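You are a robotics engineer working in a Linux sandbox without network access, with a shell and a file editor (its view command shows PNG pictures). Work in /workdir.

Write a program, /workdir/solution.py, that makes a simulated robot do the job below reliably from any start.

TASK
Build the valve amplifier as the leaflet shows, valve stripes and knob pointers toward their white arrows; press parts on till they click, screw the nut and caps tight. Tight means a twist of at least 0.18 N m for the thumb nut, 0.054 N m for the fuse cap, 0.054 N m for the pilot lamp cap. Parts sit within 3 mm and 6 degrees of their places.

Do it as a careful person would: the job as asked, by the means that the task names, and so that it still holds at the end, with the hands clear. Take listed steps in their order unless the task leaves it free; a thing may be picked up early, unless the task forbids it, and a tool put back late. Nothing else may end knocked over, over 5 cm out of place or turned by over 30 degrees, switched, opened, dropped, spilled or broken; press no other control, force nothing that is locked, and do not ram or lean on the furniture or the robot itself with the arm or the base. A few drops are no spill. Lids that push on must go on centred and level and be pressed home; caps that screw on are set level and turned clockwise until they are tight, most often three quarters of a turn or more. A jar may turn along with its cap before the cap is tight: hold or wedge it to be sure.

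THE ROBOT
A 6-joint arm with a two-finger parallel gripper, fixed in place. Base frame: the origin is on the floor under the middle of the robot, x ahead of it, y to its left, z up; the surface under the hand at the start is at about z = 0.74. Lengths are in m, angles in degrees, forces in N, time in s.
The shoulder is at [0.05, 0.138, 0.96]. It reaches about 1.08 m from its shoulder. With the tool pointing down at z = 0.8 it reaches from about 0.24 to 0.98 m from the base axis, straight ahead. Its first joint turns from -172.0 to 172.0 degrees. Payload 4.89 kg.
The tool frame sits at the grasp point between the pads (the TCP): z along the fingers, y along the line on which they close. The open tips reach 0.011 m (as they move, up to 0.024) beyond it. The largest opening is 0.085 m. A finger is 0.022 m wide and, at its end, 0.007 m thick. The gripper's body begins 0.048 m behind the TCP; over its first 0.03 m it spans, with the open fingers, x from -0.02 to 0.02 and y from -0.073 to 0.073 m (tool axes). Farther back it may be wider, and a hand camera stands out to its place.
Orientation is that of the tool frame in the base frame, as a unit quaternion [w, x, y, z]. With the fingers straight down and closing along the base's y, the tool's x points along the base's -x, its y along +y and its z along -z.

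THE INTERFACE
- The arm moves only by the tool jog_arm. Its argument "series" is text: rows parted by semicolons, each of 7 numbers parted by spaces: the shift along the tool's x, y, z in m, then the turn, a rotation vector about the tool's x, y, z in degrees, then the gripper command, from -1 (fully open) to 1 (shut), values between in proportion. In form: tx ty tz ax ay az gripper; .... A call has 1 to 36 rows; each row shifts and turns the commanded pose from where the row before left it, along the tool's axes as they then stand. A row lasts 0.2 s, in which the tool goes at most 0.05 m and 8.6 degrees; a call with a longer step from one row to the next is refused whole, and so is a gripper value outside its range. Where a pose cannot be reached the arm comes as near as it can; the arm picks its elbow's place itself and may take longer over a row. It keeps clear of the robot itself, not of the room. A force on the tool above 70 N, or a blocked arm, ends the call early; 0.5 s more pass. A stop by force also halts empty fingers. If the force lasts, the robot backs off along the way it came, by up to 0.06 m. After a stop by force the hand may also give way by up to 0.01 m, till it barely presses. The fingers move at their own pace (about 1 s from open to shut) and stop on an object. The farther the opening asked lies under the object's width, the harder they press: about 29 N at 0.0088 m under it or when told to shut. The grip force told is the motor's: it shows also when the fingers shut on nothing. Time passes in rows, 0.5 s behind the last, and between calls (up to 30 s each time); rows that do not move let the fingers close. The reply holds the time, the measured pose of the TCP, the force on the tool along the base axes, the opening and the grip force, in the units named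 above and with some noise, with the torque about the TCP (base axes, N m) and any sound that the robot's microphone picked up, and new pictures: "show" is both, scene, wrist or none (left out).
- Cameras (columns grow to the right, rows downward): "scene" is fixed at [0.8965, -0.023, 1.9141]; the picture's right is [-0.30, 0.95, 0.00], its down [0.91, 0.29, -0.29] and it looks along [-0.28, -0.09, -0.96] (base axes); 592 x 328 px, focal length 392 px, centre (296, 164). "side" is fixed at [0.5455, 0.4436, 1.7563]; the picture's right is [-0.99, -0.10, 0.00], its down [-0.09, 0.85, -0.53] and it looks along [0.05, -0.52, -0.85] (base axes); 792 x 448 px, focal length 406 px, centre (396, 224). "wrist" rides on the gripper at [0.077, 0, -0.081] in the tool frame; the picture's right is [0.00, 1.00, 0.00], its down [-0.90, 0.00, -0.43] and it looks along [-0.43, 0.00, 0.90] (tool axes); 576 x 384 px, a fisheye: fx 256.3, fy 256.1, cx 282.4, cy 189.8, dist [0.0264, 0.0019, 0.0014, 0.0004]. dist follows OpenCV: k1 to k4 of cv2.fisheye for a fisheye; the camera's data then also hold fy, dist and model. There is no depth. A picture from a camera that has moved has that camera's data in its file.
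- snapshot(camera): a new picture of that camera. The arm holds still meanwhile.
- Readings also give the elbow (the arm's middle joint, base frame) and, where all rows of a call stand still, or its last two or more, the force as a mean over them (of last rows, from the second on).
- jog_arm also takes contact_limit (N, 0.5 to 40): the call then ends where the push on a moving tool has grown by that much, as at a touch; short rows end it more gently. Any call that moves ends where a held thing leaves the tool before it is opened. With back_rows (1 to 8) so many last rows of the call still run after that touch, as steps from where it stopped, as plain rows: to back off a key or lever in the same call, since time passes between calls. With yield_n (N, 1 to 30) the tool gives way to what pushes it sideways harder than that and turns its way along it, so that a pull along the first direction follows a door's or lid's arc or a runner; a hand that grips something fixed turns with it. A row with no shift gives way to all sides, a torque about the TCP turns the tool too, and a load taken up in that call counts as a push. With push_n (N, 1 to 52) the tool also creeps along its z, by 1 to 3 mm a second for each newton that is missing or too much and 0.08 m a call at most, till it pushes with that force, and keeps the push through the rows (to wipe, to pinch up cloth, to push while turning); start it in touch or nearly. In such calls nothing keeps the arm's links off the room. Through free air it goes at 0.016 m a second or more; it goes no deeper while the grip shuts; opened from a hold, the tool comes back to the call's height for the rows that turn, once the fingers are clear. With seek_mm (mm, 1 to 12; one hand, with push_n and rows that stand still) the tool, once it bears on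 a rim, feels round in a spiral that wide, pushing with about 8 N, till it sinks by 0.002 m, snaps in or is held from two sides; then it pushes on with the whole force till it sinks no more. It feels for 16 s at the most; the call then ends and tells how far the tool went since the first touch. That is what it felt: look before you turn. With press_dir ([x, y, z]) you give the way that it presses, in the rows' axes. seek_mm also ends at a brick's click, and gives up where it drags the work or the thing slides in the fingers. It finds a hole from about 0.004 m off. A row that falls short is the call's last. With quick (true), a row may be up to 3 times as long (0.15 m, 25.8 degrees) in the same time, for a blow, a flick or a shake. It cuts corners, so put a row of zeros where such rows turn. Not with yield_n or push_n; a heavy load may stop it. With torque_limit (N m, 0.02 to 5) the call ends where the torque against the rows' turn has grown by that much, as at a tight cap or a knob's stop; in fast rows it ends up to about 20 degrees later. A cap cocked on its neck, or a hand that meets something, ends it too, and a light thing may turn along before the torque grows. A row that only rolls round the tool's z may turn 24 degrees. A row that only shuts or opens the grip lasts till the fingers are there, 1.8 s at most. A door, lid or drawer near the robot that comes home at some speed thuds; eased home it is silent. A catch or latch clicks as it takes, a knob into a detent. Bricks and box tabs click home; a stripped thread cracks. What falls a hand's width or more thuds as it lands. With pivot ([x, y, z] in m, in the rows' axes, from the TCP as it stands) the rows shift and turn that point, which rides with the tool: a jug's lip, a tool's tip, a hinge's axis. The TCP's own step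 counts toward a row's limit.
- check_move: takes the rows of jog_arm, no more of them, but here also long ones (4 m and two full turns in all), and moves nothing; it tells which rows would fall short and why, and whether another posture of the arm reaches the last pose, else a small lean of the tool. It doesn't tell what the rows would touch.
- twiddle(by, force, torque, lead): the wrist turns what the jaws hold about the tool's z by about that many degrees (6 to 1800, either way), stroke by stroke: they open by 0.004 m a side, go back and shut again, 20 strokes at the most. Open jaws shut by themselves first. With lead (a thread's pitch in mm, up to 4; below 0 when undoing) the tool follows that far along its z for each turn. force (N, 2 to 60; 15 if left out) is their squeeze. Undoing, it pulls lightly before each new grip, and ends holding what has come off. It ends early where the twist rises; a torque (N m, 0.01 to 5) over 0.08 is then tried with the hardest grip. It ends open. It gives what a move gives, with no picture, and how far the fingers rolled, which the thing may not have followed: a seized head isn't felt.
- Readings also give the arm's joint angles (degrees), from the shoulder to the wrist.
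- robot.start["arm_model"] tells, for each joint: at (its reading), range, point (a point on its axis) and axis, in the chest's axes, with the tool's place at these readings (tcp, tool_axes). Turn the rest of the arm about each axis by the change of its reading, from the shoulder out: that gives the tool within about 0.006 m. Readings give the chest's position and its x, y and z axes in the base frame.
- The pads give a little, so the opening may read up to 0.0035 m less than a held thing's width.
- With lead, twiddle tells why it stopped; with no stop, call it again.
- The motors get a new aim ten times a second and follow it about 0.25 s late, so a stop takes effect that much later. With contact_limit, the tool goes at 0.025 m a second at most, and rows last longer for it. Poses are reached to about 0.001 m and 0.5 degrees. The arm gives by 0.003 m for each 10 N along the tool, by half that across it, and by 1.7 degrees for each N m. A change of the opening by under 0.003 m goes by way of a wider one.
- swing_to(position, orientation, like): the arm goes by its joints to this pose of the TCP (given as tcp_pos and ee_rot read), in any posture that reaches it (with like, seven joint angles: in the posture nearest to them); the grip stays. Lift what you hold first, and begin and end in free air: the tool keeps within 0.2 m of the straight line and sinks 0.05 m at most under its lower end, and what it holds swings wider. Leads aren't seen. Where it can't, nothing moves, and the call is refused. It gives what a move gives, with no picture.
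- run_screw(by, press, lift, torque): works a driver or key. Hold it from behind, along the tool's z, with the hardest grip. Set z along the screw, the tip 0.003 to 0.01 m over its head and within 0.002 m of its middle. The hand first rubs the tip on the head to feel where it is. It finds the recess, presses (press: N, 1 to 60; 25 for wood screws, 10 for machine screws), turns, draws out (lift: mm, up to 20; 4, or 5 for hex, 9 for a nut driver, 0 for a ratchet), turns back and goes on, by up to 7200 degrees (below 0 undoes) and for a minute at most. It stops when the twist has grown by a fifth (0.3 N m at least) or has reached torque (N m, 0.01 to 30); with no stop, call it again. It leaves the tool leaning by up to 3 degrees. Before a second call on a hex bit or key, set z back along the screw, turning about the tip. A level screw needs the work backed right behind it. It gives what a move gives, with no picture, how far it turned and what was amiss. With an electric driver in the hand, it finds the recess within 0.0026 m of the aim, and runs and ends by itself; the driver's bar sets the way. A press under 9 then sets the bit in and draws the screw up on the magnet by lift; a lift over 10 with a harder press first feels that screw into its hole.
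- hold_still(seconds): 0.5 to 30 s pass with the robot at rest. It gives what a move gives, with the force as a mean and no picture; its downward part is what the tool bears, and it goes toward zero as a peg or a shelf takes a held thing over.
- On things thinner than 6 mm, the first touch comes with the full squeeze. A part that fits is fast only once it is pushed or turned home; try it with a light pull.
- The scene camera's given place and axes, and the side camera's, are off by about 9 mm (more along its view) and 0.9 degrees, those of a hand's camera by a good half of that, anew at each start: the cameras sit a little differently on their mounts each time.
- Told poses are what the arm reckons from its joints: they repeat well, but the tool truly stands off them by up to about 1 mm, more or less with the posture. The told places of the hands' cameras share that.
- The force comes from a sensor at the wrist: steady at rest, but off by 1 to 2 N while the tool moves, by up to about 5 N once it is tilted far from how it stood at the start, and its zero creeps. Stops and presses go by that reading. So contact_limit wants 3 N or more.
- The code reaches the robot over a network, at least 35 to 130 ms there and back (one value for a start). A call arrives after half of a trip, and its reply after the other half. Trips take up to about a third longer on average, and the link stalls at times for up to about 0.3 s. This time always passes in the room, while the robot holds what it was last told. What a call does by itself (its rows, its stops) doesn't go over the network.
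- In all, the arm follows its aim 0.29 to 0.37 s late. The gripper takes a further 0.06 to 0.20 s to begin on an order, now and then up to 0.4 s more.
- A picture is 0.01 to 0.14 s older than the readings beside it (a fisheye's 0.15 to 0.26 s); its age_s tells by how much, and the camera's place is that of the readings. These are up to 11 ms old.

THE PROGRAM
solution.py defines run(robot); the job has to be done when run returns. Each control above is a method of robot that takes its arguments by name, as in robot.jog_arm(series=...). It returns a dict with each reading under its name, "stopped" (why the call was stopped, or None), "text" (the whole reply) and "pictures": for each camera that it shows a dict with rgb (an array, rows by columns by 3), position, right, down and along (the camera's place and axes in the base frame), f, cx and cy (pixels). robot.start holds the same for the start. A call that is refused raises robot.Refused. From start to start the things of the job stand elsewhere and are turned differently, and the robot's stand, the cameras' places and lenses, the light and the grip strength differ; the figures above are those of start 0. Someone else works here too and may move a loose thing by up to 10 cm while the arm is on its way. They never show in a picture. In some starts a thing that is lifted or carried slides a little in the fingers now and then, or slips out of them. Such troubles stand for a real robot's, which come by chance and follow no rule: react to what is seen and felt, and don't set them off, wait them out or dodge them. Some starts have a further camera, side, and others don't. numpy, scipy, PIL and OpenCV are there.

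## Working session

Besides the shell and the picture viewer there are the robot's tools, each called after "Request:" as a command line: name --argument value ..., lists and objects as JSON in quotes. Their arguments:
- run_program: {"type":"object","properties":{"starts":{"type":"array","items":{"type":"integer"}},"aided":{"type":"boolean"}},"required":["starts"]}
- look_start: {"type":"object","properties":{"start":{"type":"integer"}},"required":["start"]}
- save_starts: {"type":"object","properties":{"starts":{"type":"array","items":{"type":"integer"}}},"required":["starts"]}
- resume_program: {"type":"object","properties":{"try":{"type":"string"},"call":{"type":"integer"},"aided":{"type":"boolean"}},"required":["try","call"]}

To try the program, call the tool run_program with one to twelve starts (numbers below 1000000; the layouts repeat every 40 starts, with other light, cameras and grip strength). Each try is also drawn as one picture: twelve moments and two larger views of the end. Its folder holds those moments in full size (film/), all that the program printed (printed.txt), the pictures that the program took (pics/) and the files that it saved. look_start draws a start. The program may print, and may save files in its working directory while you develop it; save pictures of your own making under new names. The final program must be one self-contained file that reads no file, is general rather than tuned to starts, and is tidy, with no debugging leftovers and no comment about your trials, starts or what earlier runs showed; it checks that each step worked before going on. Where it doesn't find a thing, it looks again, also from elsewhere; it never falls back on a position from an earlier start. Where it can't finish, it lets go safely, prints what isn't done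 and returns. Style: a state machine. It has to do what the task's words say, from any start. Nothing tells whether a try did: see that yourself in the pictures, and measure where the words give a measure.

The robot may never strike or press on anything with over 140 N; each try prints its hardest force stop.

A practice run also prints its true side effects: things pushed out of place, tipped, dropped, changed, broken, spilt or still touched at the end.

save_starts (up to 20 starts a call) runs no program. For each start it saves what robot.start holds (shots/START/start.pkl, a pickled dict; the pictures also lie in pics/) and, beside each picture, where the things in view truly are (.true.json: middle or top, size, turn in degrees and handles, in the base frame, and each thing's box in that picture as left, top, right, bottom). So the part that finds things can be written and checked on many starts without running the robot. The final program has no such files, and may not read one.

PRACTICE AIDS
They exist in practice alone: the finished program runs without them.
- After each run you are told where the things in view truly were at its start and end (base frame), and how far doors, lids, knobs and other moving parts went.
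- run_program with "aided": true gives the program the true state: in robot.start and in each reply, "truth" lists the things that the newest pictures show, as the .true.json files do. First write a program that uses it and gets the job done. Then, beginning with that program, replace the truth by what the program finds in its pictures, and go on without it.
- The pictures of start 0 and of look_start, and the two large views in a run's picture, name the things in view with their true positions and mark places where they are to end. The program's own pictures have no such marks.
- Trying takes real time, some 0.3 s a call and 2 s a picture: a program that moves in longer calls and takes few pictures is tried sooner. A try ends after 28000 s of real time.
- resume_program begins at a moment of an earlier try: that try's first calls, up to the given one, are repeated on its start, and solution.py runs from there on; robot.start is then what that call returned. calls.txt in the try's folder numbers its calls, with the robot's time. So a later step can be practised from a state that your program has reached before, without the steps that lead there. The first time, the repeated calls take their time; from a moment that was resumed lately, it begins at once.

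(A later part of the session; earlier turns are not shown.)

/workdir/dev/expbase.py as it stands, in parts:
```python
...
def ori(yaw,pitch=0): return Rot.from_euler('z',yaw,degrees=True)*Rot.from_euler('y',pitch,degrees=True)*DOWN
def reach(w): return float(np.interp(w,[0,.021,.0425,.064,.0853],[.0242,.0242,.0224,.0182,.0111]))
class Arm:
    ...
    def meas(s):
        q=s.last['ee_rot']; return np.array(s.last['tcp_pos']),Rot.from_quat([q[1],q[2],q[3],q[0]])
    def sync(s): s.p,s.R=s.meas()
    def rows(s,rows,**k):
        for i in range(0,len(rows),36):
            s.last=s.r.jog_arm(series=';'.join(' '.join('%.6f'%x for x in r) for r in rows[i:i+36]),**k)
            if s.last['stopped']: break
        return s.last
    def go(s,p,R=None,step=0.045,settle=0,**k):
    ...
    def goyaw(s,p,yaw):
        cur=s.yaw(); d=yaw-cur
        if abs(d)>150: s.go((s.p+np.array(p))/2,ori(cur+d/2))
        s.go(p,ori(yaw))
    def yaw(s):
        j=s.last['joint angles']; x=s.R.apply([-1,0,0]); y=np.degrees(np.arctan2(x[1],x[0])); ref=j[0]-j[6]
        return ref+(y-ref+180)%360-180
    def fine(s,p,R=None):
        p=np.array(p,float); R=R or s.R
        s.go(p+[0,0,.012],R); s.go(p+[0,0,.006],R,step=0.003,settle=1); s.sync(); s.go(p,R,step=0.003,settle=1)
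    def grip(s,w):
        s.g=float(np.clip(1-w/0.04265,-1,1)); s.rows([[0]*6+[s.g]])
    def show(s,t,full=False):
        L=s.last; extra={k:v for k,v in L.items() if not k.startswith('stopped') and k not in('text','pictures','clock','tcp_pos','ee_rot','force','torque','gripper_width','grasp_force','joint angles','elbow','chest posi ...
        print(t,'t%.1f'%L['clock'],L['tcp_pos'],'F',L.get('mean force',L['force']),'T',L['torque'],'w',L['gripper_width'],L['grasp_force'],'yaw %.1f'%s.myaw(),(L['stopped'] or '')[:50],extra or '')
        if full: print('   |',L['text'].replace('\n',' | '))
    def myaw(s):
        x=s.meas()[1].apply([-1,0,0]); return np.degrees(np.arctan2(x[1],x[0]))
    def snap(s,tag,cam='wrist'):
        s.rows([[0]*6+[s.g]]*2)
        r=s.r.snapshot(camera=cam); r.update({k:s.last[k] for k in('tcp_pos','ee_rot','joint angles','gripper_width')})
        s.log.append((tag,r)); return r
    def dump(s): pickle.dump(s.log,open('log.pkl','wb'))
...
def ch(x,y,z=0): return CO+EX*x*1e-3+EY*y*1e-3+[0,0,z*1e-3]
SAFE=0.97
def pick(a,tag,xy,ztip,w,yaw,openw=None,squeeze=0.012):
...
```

View /workdir/v/a.png

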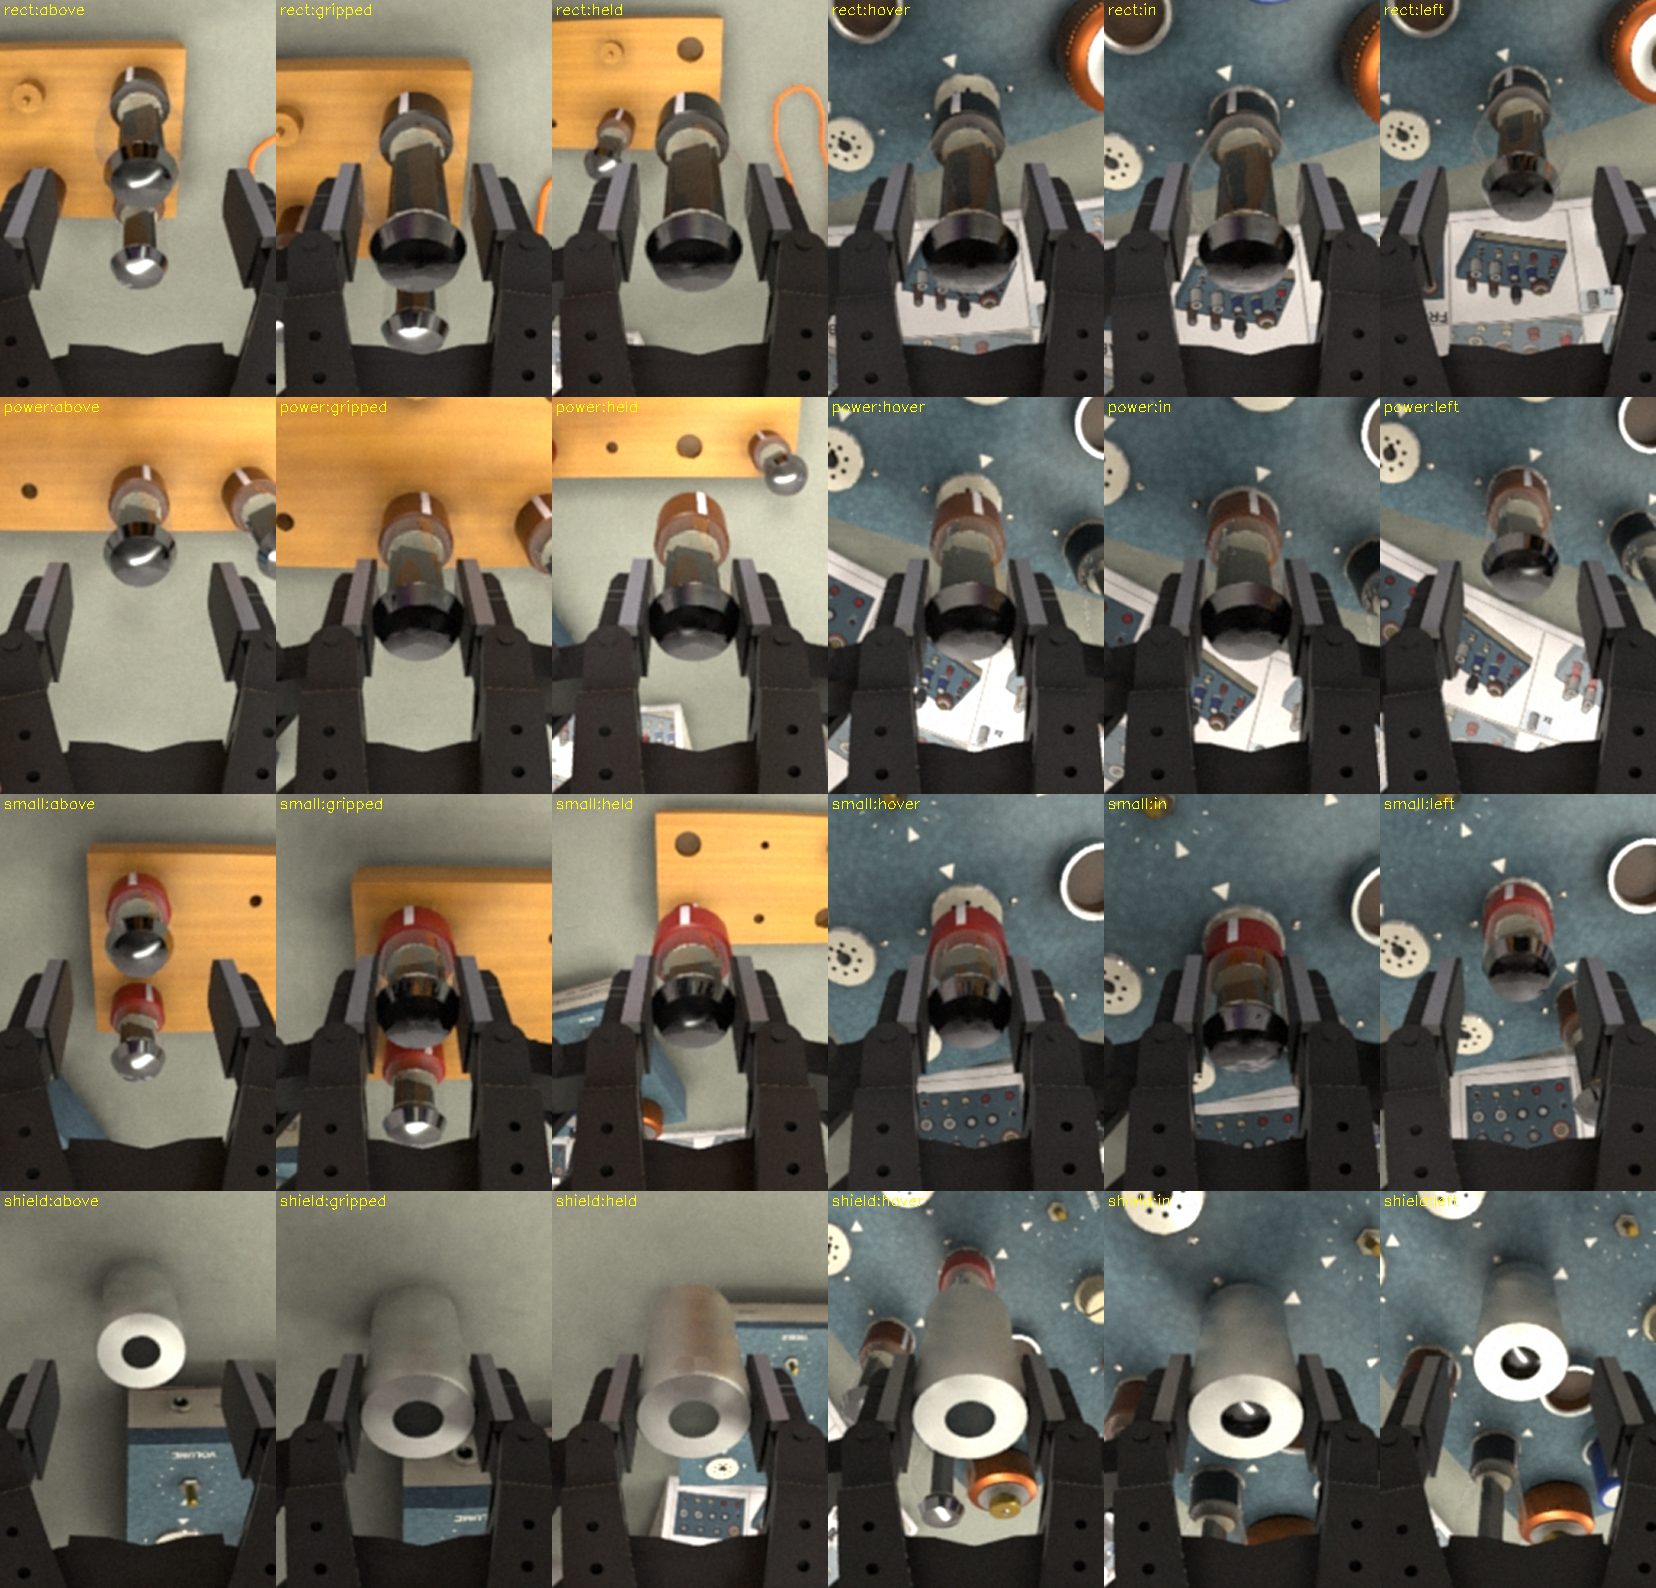

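```bash
cd /workdir; grep -c snap runs/012_start0/printed.txt; grep snap runs/012_start0/printed.txt | cut -c1-30; cat > dev/stats.py <<'EOF'
import json,glob,pickle,numpy as np
def truth(k):
    T=[]
    for f in sorted(glob.glob(f'shots/{k}/pics/*.true.json')):
        for t in json.load(open(f))['things']:
            if not any(t['name']==u['name'] and np.allclose(t['centre'],u['centre'],atol=2e-3) for u in T): T.append(t)
    return T
if __name__=='__main__':
  for k in range(40):
    s=pickle.load(open(f'shots/{k}/start.pkl','rb')); T=truth(k)
    c=[t for t in T if 'chassis' in t['name']][0]; w=[t for t in T if 'washer' in t['name']][0]
    L=np.array([t['centre'] for t in T if any(n in t['name'] for n in('knob','shield','capac','transf','nut',' cap'))])
    az=np.degrees(np.arctan2(L[:,1],L[:,0])); r=np.hypot(L[:,0],L[:,1])
    print(k,s['chest position'],s['arm_model']['point'][0],np.round(s['tcp_pos'],2),'ch',c['centre'][:2],c['yaw'],'w',w['centre'][:2],w['yaw'],len(L),'az %d..%d r %.2f..%.2f'%(az.min(),az.max(),r.min(),r.max()))
EOF
python dev/stats.py
```

```text
3
desc h=-0.0105 t1026.2 [0.7727
desc h=-0.0107 t1071.0 [0.7711
desc h=0.0006 t1166.1 [0.7027,
0 [0.0, 0.0, 0.9599] [0.06, 0.0, 0.0] [0.56 0.17 1.05] ch [0.706, -0.184] -91.0 w [0.543, 0.208] -110.0 9 az -51..-30 r 0.64..1.09
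1 [-0.0, -0.0, 0.9601] [0.06, 0.0, 0.0] [0.56 0.26 1.05] ch [0.721, 0.012] 170.0 w [0.665, 0.357] -108.0 9 az -35..-11 r 0.67..1.10
2 [0.0003, -0.0001, 0.96] [0.06, 0.0, 0.0] [ 0.28 -0.37  1.1 ] ch [0.711, -0.056] -87.0 w [0.727, 0.28] -80.0 8 az -47..-19 r 0.53..1.02
3 [0.0, -0.0, 0.9601] [0.06, 0.0, 0.0] [ 0.5  -0.36  1.  ] ch [0.665, -0.164] -91.0 w [0.55, 0.175] -72.0 8 az -55..-28 r 0.62..0.92
4 [0.0001, 0.0, 0.9599] [0.06, 0.0, 0.0] [ 0.55 -0.09  1.08] ch [0.57, -0.395] -138.0 w [0.688, -0.002] -120.0 8 az -68..-38 r 0.41..0.88
5 [-0.0, -0.0, 0.96] [0.06, 0.0, 0.0] [ 0.36 -0.38  1.11] ch [0.74, -0.249] -92.0 w [0.611, 0.087] -56.0 8 az -52..-34 r 0.62..1.08
6 [0.0002, 0.0001, 0.9601] [0.06, 0.0, 0.0] [ 0.29 -0.4   1.03] ch [0.569, -0.153] 15.0 w [0.49, 0.17] -68.0 8 az -50..-26 r 0.57..1.02
7 [0.0002, 0.0001, 0.9601] [0.06, 0.0, 0.0] [ 0.44 -0.36  1.04] ch [0.547, -0.033] -179.0 w [0.463, 0.254] -66.0 8 az -47..-18 r 0.55..0.78
8 [0.0, -0.0001, 0.96] [0.06, 0.0, 0.0] [0.47 0.35 1.07] ch [0.788, -0.056] -92.0 w [0.711, 0.283] -85.0 9 az -47..-19 r 0.69..1.03
9 [-0.0, 0.0001, 0.96] [0.06, 0.0, 0.0] [ 0.24 -0.48  1.02] ch [0.534, -0.23] -167.0 w [0.554, 0.083] -83.0 8 az -57..-31 r 0.59..0.86
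10 [-0.0001, 0.0001, 0.9599] [0.06, 0.0, 0.0] [ 0.47 -0.32  1.07] ch [0.663, -0.172] 10.0 w [0.701, 0.131] -92.0 8 az -46..-22 r 0.80..1.11
11 [-0.0, 0.0001, 0.9599] [0.06, 0.0, 0.0] [ 0.46 -0.45  1.11] ch [0.678, -0.185] -89.0 w [0.51, 0.168] -66.0 8 az -56..-6 r 0.49..1.08
12 [-0.0, 0.0, 0.96] [0.06, 0.0, 0.0] [ 0.38 -0.21  1.03] ch [0.568, -0.181] 158.0 w [0.673, 0.185] -118.0 8 az -50..-26 r 0.70..1.02
13 [-0.0, -0.0, 0.96] [0.06, 0.0, 0.0] [0.53 0.29 1.04] ch [0.808, -0.17] -90.0 w [0.656, 0.206] -95.0 8 az -38..-13 r 0.65..1.01
14 [0.0001, 0.0, 0.9599] [0.06, 0.0, 0.0] [ 0.28 -0.35  1.09] ch [0.689, -0.078] -82.0 w [0.717, 0.284] -78.0 8 az -41..-22 r 0.58..0.97
15 [0.0, -0.0002, 0.9601] [0.06, 0.0, 0.0] [0.57 0.12 1.04] ch [0.626, -0.154] 10.0 w [0.6, 0.167] -58.0 9 az -45..-26 r 0.59..0.96
16 [-0.0, -0.0001, 0.96] [0.06, 0.0, 0.0] [ 0.47 -0.1   1.03] ch [0.681, -0.115] -91.0 w [0.611, 0.249] -81.0 8 az -45..-20 r 0.50..0.91
17 [0.0, -0.0001, 0.96] [0.06, 0.0, 0.0] [ 0.63 -0.15  1.02] ch [0.509, -0.117] 0.0 w [0.463, 0.191] -98.0 8 az -45..-22 r 0.57..0.97
18 [-0.0002, -0.0001, 0.9602] [0.06, 0.0, 0.0] [0.56 0.   1.02] ch [0.557, -0.129] 164.0 w [0.684, 0.206] -90.0 8 az -46..-17 r 0.70..0.99
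19 [0.0002, 0.0001, 0.9601] [0.06, 0.0, 0.0] [ 0.55 -0.08  1.08] ch [0.533, -0.057] 29.0 w [0.581, 0.28] -88.0 8 az -45..-14 r 0.59..0.89
20 [-0.0002, 0.0, 0.9601] [0.06, 0.0, 0.0] [ 0.58 -0.02  1.02] ch [0.725, -0.009] -178.0 w [0.704, 0.292] -89.0 8 az -38..-15 r 0.60..1.01
21 [-0.0, -0.0001, 0.96] [0.06, 0.0, 0.0] [ 0.45 -0.39  1.05] ch [0.631, -0.122] -92.0 w [0.629, 0.247] -92.0 8 az -57..-28 r 0.55..0.96
22 [0.0, -0.0, 0.9601] [0.06, 0.0, 0.0] [ 0.53 -0.29  1.04] ch [0.532, -0.101] -13.0 w [0.459, 0.237] -77.0 8 az -50..-28 r 0.49..0.94
23 [0.0001, 0.0001, 0.9602] [0.06, 0.0, 0.0] [0.59 0.05 1.02] ch [0.641, -0.067] 4.0 w [0.507, 0.277] -98.0 8 az -46..-21 r 0.59..1.03
24 [-0.0001, 0.0, 0.96] [0.06, 0.0, 0.0] [ 0.25 -0.4   1.01] ch [0.589, -0.2] -9.0 w [0.593, 0.109] -94.0 8 az -44..-26 r 0.70..1.05
25 [0.0001, -0.0001, 0.9601] [0.06, 0.0, 0.0] [ 0.56 -0.05  1.04] ch [0.665, -0.087] -91.0 w [0.7, 0.265] -89.0 8 az -43..-22 r 0.43..1.01
26 [0.0001, -0.0, 0.9599] [0.06, 0.0, 0.0] [0.57 0.28 1.09] ch [0.732, -0.055] -90.0 w [0.598, 0.312] -112.0 9 az -44..-11 r 0.58..0.97
27 [-0.0001, 0.0, 0.9599] [0.06, 0.0, 0.0] [0.57 0.05 1.08] ch [0.712, -0.061] -175.0 w [0.586, 0.289] -79.0 8 az -36..-14 r 0.53..0.93
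28 [-0.0, -0.0, 0.96] [0.06, 0.0, 0.0] [ 0.63 -0.16  1.05] ch [0.788, -0.141] -84.0 w [0.739, 0.239] -87.0 8 az -44..-13 r 0.60..1.09
29 [0.0001, 0.0002, 0.9599] [0.06, 0.0, 0.0] [0.57 0.08 1.01] ch [0.716, -0.243] -82.0 w [0.59, 0.141] -92.0 8 az -48..-30 r 0.65..1.07
30 [-0.0001, -0.0001, 0.96] [0.06, 0.0, 0.0] [ 0.55 -0.25  1.03] ch [0.613, -0.135] -90.0 w [0.495, 0.189] -59.0 8 az -44..-25 r 0.61..1.01
31 [-0.0001, -0.0, 0.96] [0.06, 0.0, 0.0] [ 0.43 -0.06  1.01] ch [0.562, -0.189] 173.0 w [0.468, 0.158] -117.0 8 az -53..-29 r 0.54..1.01
32 [-0.0, 0.0001, 0.9599] [0.06, 0.0, 0.0] [0.52 0.21 1.09] ch [0.629, -0.071] -88.0 w [0.471, 0.268] -70.0 8 az -49..-2 r 0.44..0.88
33 [0.0001, 0.0002, 0.9599] [0.06, 0.0, 0.0] [ 0.5  -0.29  1.1 ] ch [0.534, -0.075] 1.0 w [0.551, 0.238] -100.0 9 az -51..-22 r 0.48..1.03
34 [0.0, 0.0001, 0.9602] [0.06, 0.0, 0.0] [ 0.31 -0.41  1.11] ch [0.708, -0.138] -171.0 w [0.602, 0.177] -97.0 9 az -42..-19 r 0.58..1.05
35 [0.0, 0.0, 0.9601] [0.06, 0.0, 0.0] [ 0.44 -0.13  1.06] ch [0.713, -0.115] -91.0 w [0.564, 0.252] -123.0 8 az -50..-14 r 0.57..0.83
36 [-0.0, -0.0001, 0.96] [0.06, 0.0, 0.0] [0.55 0.14 1.01] ch [0.777, -0.012] -87.0 w [0.651, 0.357] -95.0 8 az -39..-15 r 0.67..0.99
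37 [0.0, 0.0001, 0.96] [0.06, 0.0, 0.0] [ 0.4  -0.47  1.07] ch [0.611, -0.211] -93.0 w [0.441, 0.154] -106.0 8 az -63..-36 r 0.53..0.94
38 [-0.0001, -0.0, 0.96] [0.06, 0.0, 0.0] [ 0.62 -0.15  1.09] ch [0.6, -0.168] -92.0 w [0.55, 0.168] -83.0 8 az -52..-11 r 0.39..0.94
39 [0.0002, -0.0001, 0.9599] [0.06, 0.0, 0.0] [0.42 0.17 1.05] ch [0.689, -0.021] -91.0 w [0.655, 0.337] -75.0 8 az -43..-16 r 0.54..0.93
```

```bash
cd /workdir; cat > dev/e6.py <<'EOF'
def tr(a,name):
    r=a.snap(name); p=np.array(a.last['tcp_pos'])
    c=[t for t in r['truth'] if name in t['name']] if isinstance(r['truth'],list) else [t for t in r['truth']['things'] if name in t['name']]
    t=min(c,key=lambda t:np.linalg.norm(np.array(t['centre'])-p))
    print('   truth rel',np.round((np.array(t['centre'])-p)*1e3,1),'yaw',t['yaw'],'rel %.1f'%(t['yaw']-a.myaw()),'tilt',t['tilt'])
def run(robot):
    a=Arm(robot); a.R=ori(a.yaw())
    a.grip(0.04); a.sync(); a.go(a.p+[0,0,0.0],ori(a.yaw()))
    pick(a,'small',(0.4991,0.0874),0.790,0.030,-20,openw=0.05,squeeze=0.02)
    a.go(a.p+[0,0,0.04]); off=0.043+reach(.03); P=ch(56,-2); y0=-20+9.26
    a.goyaw([P[0],P[1],SAFE+0.03],y0)
    for dy,dx in ((30,0),(15,0),(-10,0),(0,0.004),(0,0.003),(0,0.002),(-7,0)):
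        print('== dyaw',dy,'dx',dx)
        a.fine(P+[dx,0,0.008+off],ori(y0+dy)); tr(a,'small')
        a.go(P+[dx,0,off-0.008],step=0.002,contact_limit=6); a.show('desc h=%.4f'%(a.meas()[0][2]-off-P[2])); tr(a,'small')
        a.go(a.p+[0,0,0.012],step=0.004)
    a.fine(P+[0,0,0.008+off],ori(y0-7))
    a.go(P+[dx,0,off-0.018],step=0.002,contact_limit=10); a.show('desc h=%.4f'%(a.meas()[0][2]-off-P[2])); tr(a,'small')
    a.rows([[0]*6+[a.g]]*5,push_n=10); a.show('push'); tr(a,'small')
    for i in range(4):
        a.rows([[0,0,0,0,0,-2,a.g]]*2,push_n=10); a.show('turn'); tr(a,'small')
    a.dump()
EOF
cat dev/expbase.py dev/e6.py > solution.py
```

```text
(no output)
```

Request:
resume_program --try "011_start0" --call 473 --aided true

```text
start 0: the program ran to its end; ended at 1097 s after 104 calls; force stops 0; side effects: va small is still touched; picture: runs/013_start0/film.png
truly, at the start (base frame, m): amplifier chassis middle [0.706, -0.184, 0.793], turned -91.0 degrees; ring transformer middle [0.738, -0.429, 0.755], turned -68.0 degrees; clamping washer middle [0.543, 0.208, 0.773], turned -110.0 degrees; rectifier valve middle [0.565, 0.268, 0.802], turned -90.0 degrees; power valve middle [0.607, 0.184, 0.794], turned -125.0 degrees; power valve middle [0.629, 0.245, 0.794], turned -80.0 degrees; small valve middle [0.563, 0.064, 0.783], turned -135.0 degrees; small valve middle [0.499, 0.087, 0.783], turned -100.0 degrees; valve shield middle [0.541, -0.337, 0.772], turned 13.0 degrees; valve shield middle [0.694, -0.592, 0.772], turned -158.0 degrees; can capacitor middle [0.758, -0.608, 0.765], turned 66.0 degrees; can capacitor middle [0.837, -0.485, 0.765], turned -8.0 degrees; red knob middle [0.551, -0.537, 0.75], turned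 139.0 degrees; cream knob middle [0.885, -0.644, 0.75], turned -81.0 degrees; cream knob middle [0.443, -0.564, 0.75], turned 98.0 degrees; black knob middle [0.631, -0.61, 0.75], turned -25.0 degrees
truly, at the end (base frame, m): amplifier chassis middle [0.705, -0.184, 0.793], turned -91.0 degrees; ring transformer middle [0.766, -0.07, 0.812], turned -68.0 degrees; clamping washer middle [0.765, -0.069, 0.828], turned -45.0 degrees; rectifier valve middle [0.565, 0.268, 0.802], turned -90.0 degrees; power valve middle [0.607, 0.184, 0.794], turned -125.0 degrees; power valve middle [0.629, 0.245, 0.794], turned -80.0 degrees; small valve middle [0.563, 0.064, 0.783], turned -135.0 degrees; small valve middle [0.703, -0.24, 0.821], turned -98.0 degrees; valve shield middle [0.541, -0.337, 0.772], turned 13.0 degrees; valve shield middle [0.694, -0.592, 0.772], turned -158.0 degrees; can capacitor middle [0.758, -0.608, 0.765], turned 66.0 degrees; can capacitor middle [0.702, -0.116, 0.821], turned -7.0 degrees; red knob middle [0.638, -0.128, 0.81], turned -90.0 degrees; cream knob middle [0.885, -0.644, 0.75], turned -81.0 degrees; cream knob middle [0.637, -0.188, 0.81], turned -89.0 degrees; black knob middle [0.631, -0.61, 0.75], turned -25.0 degrees
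= dyaw -10 dx 0
   truth rel [ -0.7   0.4 -31. ] yaw -101.0 rel -80.1 tilt 0
desc h=-0.0082 t1040.5 [0.7035, -0.2397, 0.8542] F [-0.8, -2.8, -0.5] T [-0.12, -0.1, 0.01] w 0.0279 29.4 yaw -20.8  
   truth rel [ -0.4  -0.3 -31.2] yaw -101.0 rel -80.2 tilt 0
== dyaw 0 dx 0.004
   truth rel [ -1.4   0.  -31.4] yaw -90.0 rel -79.6 tilt 1
desc h=0.0040 t1049.0 [0.7069, -0.24, 0.8664] F [-0.9, -0.2, 0.5] T [0.02, -0.18, 0.0] w 0.0279 28.6 yaw -10.4 stopped in row 5: the force on the tool changed by 
   truth rel [ -0.9   0.  -31.4] yaw -90.0 rel -79.6 tilt 1
== dyaw 0 dx 0.003
   truth rel [ -1.1  -0.1 -31.5] yaw -91.0 rel -80.1 tilt 0
desc h=0.0040 t1057.5 [0.7067, -0.239, 0.8664] F [-1.4, -0.2, 0.3] T [0.04, -0.23, 0.0] w 0.0279 29.0 yaw -10.9 stopped in row 6: the force on the tool changed by 
   truth rel [ -0.7  -0.1 -31.4] yaw -91.0 rel -80.1 tilt 0
== dyaw 0 dx 0.002
   truth rel [  0.    0.1 -31. ] yaw -91.0 rel -80.1 tilt 0
desc h=0.0023 t1066.2 [0.7046, -0.2396, 0.8647] F [-2.4, -0.5, 0.1] T [0.03, -0.22, -0.01] w 0.0279 28.9 yaw -11.0 stopped in row 6: the force on the tool changed by 
   truth rel [ -0.6  -0.4 -30.7] yaw -91.0 rel -80.0 tilt 0
== dyaw -7 dx 0
   truth rel [ -0.2  -0.2 -30.9] yaw -98.0 rel -80.1 tilt 0
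desc h=-0.0072 t1075.2 [0.7032, -0.2397, 0.8552] F [-1.1, -1.2, -0.2] T [0.05, -0.26, 0.03] w 0.0279 29.0 yaw -17.9  
   truth rel [ -0.2  -0.3 -31.2] yaw -98.0 rel -80.1 tilt 0
desc h=-0.0105 t1084.2 [0.7031, -0.2393, 0.8519] F [-1.3, 0.0, 0.1] T [-0.1, -0.19, 0.01] w 0.0279 28.4 yaw -17.9 stopped in row 13: the force on the tool changed b {'heard': 'snap'}
   truth rel [ -0.1  -0.7 -30.9] yaw -98.0 rel -80.1 tilt 0
push t1086.9 [0.7031, -0.2393, 0.8519] F [-2.59, -0.7, 8.98] T [0.02, -0.09, 0.0] w 0.0279 28.8 yaw -17.9  
   truth rel [ -0.1  -0.7 -30.9] yaw -98.0 rel -80.1 tilt 0
turn t1089.0 [0.7035, -0.2394, 0.8518] F [-1.1, -1.9, 9.4] T [0.13, -0.16, -0.59] w 0.0279 28.7 yaw -14.8  
   truth rel [ -0.5  -0.6 -30.8] yaw -97.0 rel -82.3 tilt 0
turn t1091.2 [0.7033, -0.2393, 0.8516] F [-0.4, -0.8, 9.2] T [0.09, -0.21, -0.51] w 0.0286 29.1 yaw -10.6  
   truth rel [ -0.3  -0.7 -30.6] yaw -97.0 rel -86.4 tilt 0
turn t1093.3 [0.7033, -0.2396, 0.8514] F [-0.4, -0.1, 9.2] T [0.04, -0.24, -0.46] w 0.0286 28.6 yaw -6.5  
   truth rel [ -0.3  -0.4 -30.4] yaw -97.0 rel -90.5 tilt 0
turn t1095.5 [0.7035, -0.2396, 0.8512] F [0.2, -0.3, 9.1] T [0.0, -0.13, -0.42] w 0.0286 29.1 yaw -2.3  
   truth rel [ -0.5  -0.4 -30.2] yaw -98.0 rel -95.8 tilt 0
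```

```bash
cd /workdir; cut -c1-170 runs/013_start0/printed.txt | sed "s/stopped in row.*force on the tool changed/STOP/"
```

```text
small down t1004.7 [0.4995, 0.0878, 0.8134] F [-1.5, -0.1, -0.1] T [0.02, -0.21, 0.01] w 0.0496 0.0 yaw -19.8  
small grip t1006.1 [0.4994, 0.0878, 0.8135] F [-1.14, -0.23, -0.15] T [0.02, -0.12, 0.0] w 0.0279 28.9 yaw -19.8  
small lift t1008.5 [0.4992, 0.0879, 0.8436] F [-1.3, -0.7, -1.0] T [0.1, -0.18, 0.0] w 0.0279 28.6 yaw -19.8  
small up t1010.8 [0.4986, 0.0878, 0.9702] F [-0.7, -0.36, -0.92] T [0.03, -0.11, -0.02] w 0.0279 29.1 yaw -19.8  
== dyaw 30 dx 0
   truth rel [ -0.2  -0.7 -31.5] yaw -61.0 rel -80.1 tilt 0
desc h=0.0015 t1021.2 [0.7034, -0.2395, 0.8639] F [-0.3, 0.1, 0.9] T [-0.04, -0.09, 0.01] w 0.0279 28.4 yaw 19.1 STOP by 
   truth rel [ -0.5  -0.5 -30.9] yaw -61.0 rel -80.1 tilt 0
== dyaw 15 dx 0
   truth rel [ -0.4   0.  -31.1] yaw -76.0 rel -80.1 tilt 1
desc h=-0.0075 t1030.7 [0.7034, -0.2392, 0.8549] F [-0.7, 0.5, 0.6] T [-0.05, -0.15, 0.01] w 0.0279 29.1 yaw 4.1  
   truth rel [ -0.4  -0.8 -31.5] yaw -76.0 rel -80.1 tilt 1
== dyaw -10 dx 0
   truth rel [ -0.7   0.4 -31. ] yaw -101.0 rel -80.1 tilt 0
desc h=-0.0082 t1040.5 [0.7035, -0.2397, 0.8542] F [-0.8, -2.8, -0.5] T [-0.12, -0.1, 0.01] w 0.0279 29.4 yaw -20.8  
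   truth rel [ -0.4  -0.3 -31.2] yaw -101.0 rel -80.2 tilt 0
== dyaw 0 dx 0.004
   truth rel [ -1.4   0.  -31.4] yaw -90.0 rel -79.6 tilt 1
desc h=0.0040 t1049.0 [0.7069, -0.24, 0.8664] F [-0.9, -0.2, 0.5] T [0.02, -0.18, 0.0] w 0.0279 28.6 yaw -10.4 STOP by 
   truth rel [ -0.9   0.  -31.4] yaw -90.0 rel -79.6 tilt 1
== dyaw 0 dx 0.003
   truth rel [ -1.1  -0.1 -31.5] yaw -91.0 rel -80.1 tilt 0
desc h=0.0040 t1057.5 [0.7067, -0.239, 0.8664] F [-1.4, -0.2, 0.3] T [0.04, -0.23, 0.0] w 0.0279 29.0 yaw -10.9 STOP by 
   truth rel [ -0.7  -0.1 -31.4] yaw -91.0 rel -80.1 tilt 0
== dyaw 0 dx 0.002
   truth rel [  0.    0.1 -31. ] yaw -91.0 rel -80.1 tilt 0
desc h=0.0023 t1066.2 [0.7046, -0.2396, 0.8647] F [-2.4, -0.5, 0.1] T [0.03, -0.22, -0.01] w 0.0279 28.9 yaw -11.0 STOP by 
   truth rel [ -0.6  -0.4 -30.7] yaw -91.0 rel -80.0 tilt 0
== dyaw -7 dx 0
   truth rel [ -0.2  -0.2 -30.9] yaw -98.0 rel -80.1 tilt 0
desc h=-0.0072 t1075.2 [0.7032, -0.2397, 0.8552] F [-1.1, -1.2, -0.2] T [0.05, -0.26, 0.03] w 0.0279 29.0 yaw -17.9  
   truth rel [ -0.2  -0.3 -31.2] yaw -98.0 rel -80.1 tilt 0
desc h=-0.0105 t1084.2 [0.7031, -0.2393, 0.8519] F [-1.3, 0.0, 0.1] T [-0.1, -0.19, 0.01] w 0.0279 28.4 yaw -17.9 STOP b {'hea
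   truth rel [ -0.1  -0.7 -30.9] yaw -98.0 rel -80.1 tilt 0
push t1086.9 [0.7031, -0.2393, 0.8519] F [-2.59, -0.7, 8.98] T [0.02, -0.09, 0.0] w 0.0279 28.8 yaw -17.9  
   truth rel [ -0.1  -0.7 -30.9] yaw -98.0 rel -80.1 tilt 0
turn t1089.0 [0.7035, -0.2394, 0.8518] F [-1.1, -1.9, 9.4] T [0.13, -0.16, -0.59] w 0.0279 28.7 yaw -14.8  
   truth rel [ -0.5  -0.6 -30.8] yaw -97.0 rel -82.3 tilt 0
turn t1091.2 [0.7033, -0.2393, 0.8516] F [-0.4, -0.8, 9.2] T [0.09, -0.21, -0.51] w 0.0286 29.1 yaw -10.6  
   truth rel [ -0.3  -0.7 -30.6] yaw -97.0 rel -86.4 tilt 0
turn t1093.3 [0.7033, -0.2396, 0.8514] F [-0.4, -0.1, 9.2] T [0.04, -0.24, -0.46] w 0.0286 28.6 yaw -6.5  
   truth rel [ -0.3  -0.4 -30.4] yaw -97.0 rel -90.5 tilt 0
turn t1095.5 [0.7035, -0.2396, 0.8512] F [0.2, -0.3, 9.1] T [0.0, -0.13, -0.42] w 0.0286 29.1 yaw -2.3  
   truth rel [ -0.5  -0.4 -30.2] yaw -98.0 rel -95.8 tilt 0
```

```bash
mkdir -p /workdir/src && cd /workdir && cat > src/a_base.py <<'EOF'
"""Builds the valve amplifier: a state machine over the steps of the leaflet.

Every part is found in the pictures of the hand camera, gripped from above, measured
again in the fingers, and fitted under force control. Lengths are in metres and angles
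in degrees, except where a table says millimetres.
"""
import itertools
from dataclasses import dataclass, field, replace

import cv2
import numpy as np
from scipy import ndimage
from scipy.optimize import least_squares, linear_sum_assignment
from scipy.spatial.transform import Rotation

MM = 0.001
UP = np.array([0.0, 0.0, 1.0])
TABLE = 0.74


# ---------------------------------------------------------------- geometry

def wrap(angle):
    return (angle + 180.0) % 360.0 - 180.0


def heading(vector):
    return float(np.degrees(np.arctan2(vector[1], vector[0])))


def along(angle):
    """Level unit vector (or vectors) with this heading."""
    a = np.radians(angle)
    return np.stack([np.cos(a), np.sin(a), np.zeros_like(a)], -1)


def unit(vectors):
    return vectors / np.maximum(np.linalg.norm(vectors, axis=-1, keepdims=True), 1e-12)


def spacing(a, b):
    """Level distance between points."""
    return np.linalg.norm(np.asarray(a)[..., :2] - np.asarray(b)[..., :2], axis=-1)


def turn_z(angle):
    return np.array([along(angle), along(angle + 90.0), UP]).T


def turn_y(angle):
    c, s = np.cos(np.radians(angle)), np.sin(np.radians(angle))
    return np.array([[c, 0, s], [0, 1, 0], [-s, 0, c]])


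def grid(*ranges):
    """All combinations of the values given, one to a row."""
    return np.stack(np.meshgrid(*ranges, indexing="ij"), -1).reshape(-1, len(ranges))


def steps(half, step):
    """Values from -half to half."""
    return np.arange(-round(half / step), round(half / step) + 1) * step


@dataclass(frozen=True)
class Pose:
    """A place, a turn about the vertical, and then a lean about the turned y axis."""
    at: np.ndarray
    yaw: float = 0.0
    lean: float = 0.0

    @property
    def axes(self):
        return turn_z(self.yaw) @ turn_y(self.lean)

    @property
    def tool_axes(self):
        """The axes of a tool in this pose: it points down, its camera toward -x."""
        return self.axes * [-1, 1, -1]

    def to_world(self, points):
        return self.at + np.asarray(points) @ self.axes.T

    def to_local(self, points):
        return (np.asarray(points) - self.at) @ self.axes

    def shifted(self, shift):
        return replace(self, at=self.at + shift)

    def raised(self, height):
        return self.shifted(UP * height)

    def at_height(self, z):
        return self.raised(z - self.at[2])


class Trouble(Exception):
    """A step did not go as it should."""
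EOF
cat > src/b_view.py <<'EOF'


# ---------------------------------------------------------------- pictures

class View:
    """A picture of the hand camera, with the camera's place corrected by `mount`."""

    def __init__(self, picture, mount=np.zeros(6)):
        self.picture = picture
        self.rgb = picture["rgb"]
        self.focal = np.array([picture["f"], picture.get("fy", picture["f"])])
        self.centre = np.array([picture["cx"], picture["cy"]])
        self.dist = picture["dist"]
        told = Rotation.from_matrix(np.array([picture[k] for k in ("right", "down", "along")]).T)
        self.at = picture["position"] + told.apply(mount[:3])
        self.axes = (told * Rotation.from_rotvec(mount[3:])).as_matrix()

    def _bend(self, angle):
        a2, k = angle * angle, self.dist
        return 1 + a2 * (k[0] + a2 * (k[1] + a2 * (k[2] + a2 * k[3])))

    def project(self, points):
        local = (points - self.at) @ self.axes
        radial = np.maximum(np.hypot(local[..., 0], local[..., 1]), 1e-9)
        angle = np.arctan2(radial, local[..., 2])
        return self.centre + self.focal * local[..., :2] * (angle * self._bend(angle) / radial)[..., None]

    def rays(self, pixels):
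        plane = (np.asarray(pixels, float) - self.centre) / self.focal
        bent = np.linalg.norm(plane, axis=-1, keepdims=True)
        angle = bent
        for _ in range(6):
            angle = bent / self._bend(angle)
        return np.concatenate([unit(plane) * np.sin(angle), np.cos(angle)], -1) @ self.axes.T

    def on_level(self, pixels, z):
        rays = self.rays(pixels)
        return self.at + rays * (z - self.at[2]) / rays[..., 2:]


def sample(image, pixels):
    """The image's values at any array of pixel places; zero outside."""
    flat = pixels.reshape(-1, 2).astype(np.float32)
    padded = np.resize(flat, (-(-len(flat) // 1024), 1024, 2))
    values = cv2.remap(image, padded, None, cv2.INTER_LINEAR)
    return values.reshape(padded.shape[0] * 1024, -1)[:len(flat)].reshape(pixels.shape[:-1] + image.shape[2:])
EOF
cat > src/k_kin.py <<'EOF'


# ---------------------------------------------------------------- the arm

SHOULDER = np.array([0.06, 0.0, 0.96])
UPPER_ARM, FOREARM, WRIST_SIDE, WRIST_LINK, HAND_LENGTH = 0.425, 0.392, 0.134, 0.1, 0.242
FULL_OPENING = 0.0853


def tip_reach(opening):
    """How far the finger tips stand beyond the TCP."""
    return float(np.interp(opening, [0.021, 0.0425, 0.064, FULL_OPENING], [0.0242, 0.0224, 0.0182, 0.0111]))


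@dataclass
class Posture:
    base: float
    elbow: float
    wrist: float
    roll: float
    spheres: np.ndarray


def posture(pose):
    """The elbow-up posture that reaches a tool pose with room to spare, or None."""
    tool_x, _, tool_z = pose.tool_axes.T
    hub = pose.at - HAND_LENGTH * tool_z
    radius = spacing(hub, SHOULDER)
    if radius < 0.25:
        return None
    base = heading(hub - SHOULDER) - np.degrees(np.arcsin(WRIST_SIDE / radius))
    ahead, left = along(base), along(base + 90.0)
    link = unit(np.cross(tool_z, left))
    span = hub - WRIST_LINK * link - WRIST_SIDE * left - SHOULDER
    cosine = (span @ span - UPPER_ARM ** 2 - FOREARM ** 2) / (2 * UPPER_ARM * FOREARM)
    elbow = np.degrees(np.arccos(np.clip(cosine, -1, 1)))
    wrist = np.degrees(np.arccos(tool_z @ left))
    roll = np.degrees(np.arctan2(np.cross(tool_x, link) @ tool_z, -link @ tool_x))
    if not (20 < elbow < 152 and 35 < wrist < 145 and abs(roll) < 172):
        return None
    bend = np.radians(elbow)
    upper = np.arctan2(span @ ahead, span[2]) - np.arctan2(FOREARM * np.sin(bend), UPPER_ARM + FOREARM * np.cos(bend))
    joint = SHOULDER + UPPER_ARM * (ahead * np.sin(upper) + UP * np.cos(upper))
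    end = SHOULDER + span
    capsules = [(joint + 0.02 * left, joint + 0.14 * left, 0.06), (joint, end, 0.045),
                (end - 0.015 * left, end + 0.13 * left, 0.045), (hub - 0.11 * link, hub + 0.01 * link, 0.045),
                (hub - 0.02 * tool_z, hub + 0.11 * tool_z, 0.043)]
    spheres = [np.c_[np.linspace(a, b, 2 + int(np.linalg.norm(b - a) / 0.04)),
                     np.full(2 + int(np.linalg.norm(b - a) / 0.04), r)] for a, b, r in capsules]
    return Posture(base, elbow, wrist, roll, np.vstack(spheres))


def unwound(pose):
    """The same pose, its yaw counted the way the last joint has to turn to get there."""
    joints = posture(pose)
    if joints is None:
        return pose
    near = joints.base - joints.roll
    return replace(pose, yaw=near + wrap(pose.yaw - near))


def between(start, end, step, turn=8.0):
    """Evenly spaced poses after `start`, up to and with `end`."""
    angle = abs(end.yaw - start.yaw) + abs(end.lean - start.lean)
    count = int(np.ceil(max(np.linalg.norm(end.at - start.at) / step, angle / turn, 1) - 1e-6))
    return [Pose(start.at + (end.at - start.at) * t, start.yaw + (end.yaw - start.yaw) * t,
                 start.lean + (end.lean - start.lean) * t) for t in np.arange(1, count + 1) / count]
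EOF
cat > dev/t_kin.py <<'EOF'
exec(open('src/a_base.py').read()+open('src/b_view.py').read()+open('src/k_kin.py').read())
import pickle
L=pickle.load(open('runs/006_start0/log.pkl','rb'))
for t,r in L[::4]:
    if 'ee_rot' not in r: continue
    q=r['ee_rot'];M=Rotation.from_quat(q[1:]+q[:1]).as_matrix()*[-1,1,-1]
    yaw=heading(M[:,1])-90; lean=np.degrees(np.arctan2(-M[2,0],M[2,2]))
    p=posture(Pose(np.array(r['tcp_pos']),yaw,lean))
    print(r['joint angles'],None if p is None else np.round([p.base,p.elbow,p.wrist,p.roll],1),round(yaw),round(lean))
for lean in (0,10,20,30,40,45,50,55,60):
    for z in (0.775,0.8,0.9):
        best=0
        for r in np.arange(0.7,1.25,0.005):
            if any(posture(Pose(np.array([r*np.cos(.6),-r*np.sin(.6),z]),y,lean)) for y in range(-180,180,5)): best=r
        print(lean,z,round(best,3),end=' | ')
    print()
EOF
python dev/t_kin.py
```

```text
[-27.5, 28.9, 0.0, 86.8, 115.5, 89.9, 152.2] [-27.4  86.8  90.1 152.3] -180 0
[-27.4, 28.8, 0.0, 86.9, 115.7, 90.0, -27.3] [-27.4  86.9  90.  -27.3] 0 0
[-18.4, 21.5, 0.0, 106.8, 128.0, 89.9, -108.5] [ -18.4  107.    89.8 -108.5] -270 0
[-16.6, 27.1, 0.0, 96.8, 124.1, 89.8, -106.5] [ -16.6   96.5   89.9 -106.4] 90 0
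[-15.8, 34.6, 0.0, 80.7, 115.1, 90.0, -105.9] [ -15.9   81.    89.9 -105.9] -270 0
[-23.7, 30.4, 0.0, 93.1, 123.6, 89.8, -113.8] [ -23.7   93.1   89.9 -113.7] 90 0
[-30.1, 24.4, 0.0, 102.5, 126.8, 90.1, -120.0] [ -30.1  102.5   90.  -120.1] 90 0
[-31.2, 34.4, 0.0, 88.0, 122.2, 89.7, -121.3] [ -31.2   88.    89.7 -121.3] -270 0
[26.0, 21.7, 0.0, 152.2, 208.6, 120.7, 36.1] None -20 -45
[17.5, 24.0, 0.0, 147.0, 209.4, 115.5, 28.5] [ 17.5 147.  115.4  28.4] -20 -45
[33.9, 22.9, 0.0, 142.7, 196.1, 124.9, 44.1] [ 33.9 142.8 124.8  44.1] -20 -45
[10.4, 10.0, 0.0, 159.1, 204.1, 108.6, 24.5] None -20 -39
0 0.775 0.96 | 0 0.8 0.955 | 0 0.9 0.94 | 
10 0.775 1.0 | 10 0.8 1.0 | 10 0.9 0.985 | 
20 0.775 1.04 | 20 0.8 1.035 | 20 0.9 1.025 | 
30 0.775 1.07 | 30 0.8 1.07 | 30 0.9 1.065 | 
40 0.775 1.09 | 40 0.8 1.095 | 40 0.9 1.09 | 
45 0.775 1.1 | 45 0.8 1.1 | 45 0.9 1.1 | 
50 0.775 1.105 | 50 0.8 1.105 | 50 0.9 1.11 | 
55 0.775 1.105 | 55 0.8 1.11 | 55 0.9 1.115 | 
60 0.775 1.105 | 60 0.8 1.11 | 60 0.9 1.12 | 
```

```bash
cd /workdir && cat > src/m_arm.py <<'EOF'


class Arm:
    """Sends rows to the robot and keeps track of the pose that they command."""

    def __init__(self, robot):
        self.robot = robot
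        self.reply = robot.start
        self.opening = FULL_OPENING
        self.sounds = []
        self.resync()

    @property
    def at(self):
        return np.array(self.reply["tcp_pos"], float)

    @property
    def axes(self):
        w, x, y, z = self.reply["ee_rot"]
        return Rotation.from_quat([x, y, z, w]).as_matrix()

    @property
    def width(self):
        return self.reply["gripper_width"]

    @property
    def force(self):
        return np.array(self.reply.get("mean force", self.reply["force"]), float)

    @property
    def measured(self):
        joints, axes = self.reply["joint angles"], self.axes
        near = joints[0] - joints[-1]
        yaw = near + wrap(heading(axes[:, 1]) - 90.0 - near)
        return Pose(self.at, yaw, float(np.degrees(np.arctan2(axes[2, 0], -axes[2, 2]))))

    def resync(self):
        """Takes the measured pose for the commanded one."""
        self.pose, self.aim_axes = self.measured, self.axes

    def call(self, control, **arguments):
        self.reply = getattr(self.robot, control)(**arguments)
        if self.reply.get("heard"):
            self.sounds.append(str(self.reply["heard"]))

    def send(self, rows, **options):
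        grip = float(np.clip(1 - 2 * self.opening / FULL_OPENING, -1, 1))
        series = ";".join(" ".join(f"{value:.6f}" for value in (*row, grip)) for row in rows)
        self.call("jog_arm", series=series, **options)

    def follow(self, poses, rest=0, **options):
        """Goes through the poses, one to a row. Tells whether it got to the end."""
        poses = list(poses)
        poses += [poses[-1] if poses else self.pose] * rest
        calls = -(-len(poses) // 36)
        for index, chunk in enumerate(np.array_split(np.arange(len(poses)), calls)):
            rows = []
            for pose in (poses[i] for i in chunk):
                turn = Rotation.from_matrix(self.aim_axes.T @ pose.tool_axes).as_rotvec(degrees=True)
                rows.append([*(pose.at - self.pose.at) @ self.aim_axes, *turn])
                self.pose, self.aim_axes = pose, pose.tool_axes
            self.send(rows, **{k: v for k, v in options.items() if k != "show" or index == calls - 1})
            skew = Rotation.from_matrix(self.aim_axes.T @ self.axes).magnitude()
            if self.reply["stopped"] or np.linalg.norm(self.at - self.pose.at) > 0.008 or skew > 0.05:
                self.resync()
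                return False
        return True

    def move(self, pose, step=0.045, **options):
        return self.follow(between(self.pose, pose, step, turn=7.5), **options)

    def grip(self, opening):
        self.opening = float(np.clip(opening, 0, FULL_OPENING))
        self.send([[0] * 6])

    def picture(self):
        self.send([[0] * 6] * 2, show="wrist")
        return self.reply["pictures"]["wrist"]
EOF
cat > dev/c1.py <<'EOF'
import pickle
def run(robot):
    a=Arm(robot); log=[]
    def look(tag,p):
        assert posture(p),(tag,p)
        ok=a.move(unwound(p)); pic=a.picture()
        log.append((tag,pic,a.measured.at,a.measured.yaw,a.measured.lean,a.reply.get('truth')))
        if not ok or a.reply['stopped']: print('short',tag,a.reply['stopped'])
    T=robot.start['truth']
    c=[t for t in T if 'chassis' in t['name']][0]; w=[t for t in T if 'washer' in t['name']][0]
    a.move(a.pose.at_height(1.15))
    for az,leans in ((-40,(0,-30)),(-8,(-30,0)),(24,(0,-30))):
        for lean in leans: look('survey',Pose(along(az)*(0.5 if lean==0 else 0.6)+UP*1.15,az,lean))
    R=np.array(w['centre'])-turn_z(w['yaw'])@[-0.032,-0.034,0]; R[2]=0.95
    for d in (-90,90): look('rack',Pose(R,w['yaw']+90+(0 if d<0 else -90)))
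    C=np.array(c['centre']);C[2]=1.0; b=posture(Pose(C)).base
    a.move(a.pose.at_height(1.0))
    for d in (-135,-45,45,135): look('spin',Pose(C,b+d))
    for d in (135,45,-45,-135): look('spin',Pose(C-UP*0.1,b+d))
    for lean in (-20,25): look('tilt',Pose(C-UP*0.05+along(b)*(0.05 if lean>0 else -0.03),b,lean))
    pickle.dump((T,log),open('log.pkl','wb'))
EOF
cat src/a_base.py src/b_view.py src/k_kin.py src/m_arm.py dev/c1.py > solution.py
```

```text
(no output)
```

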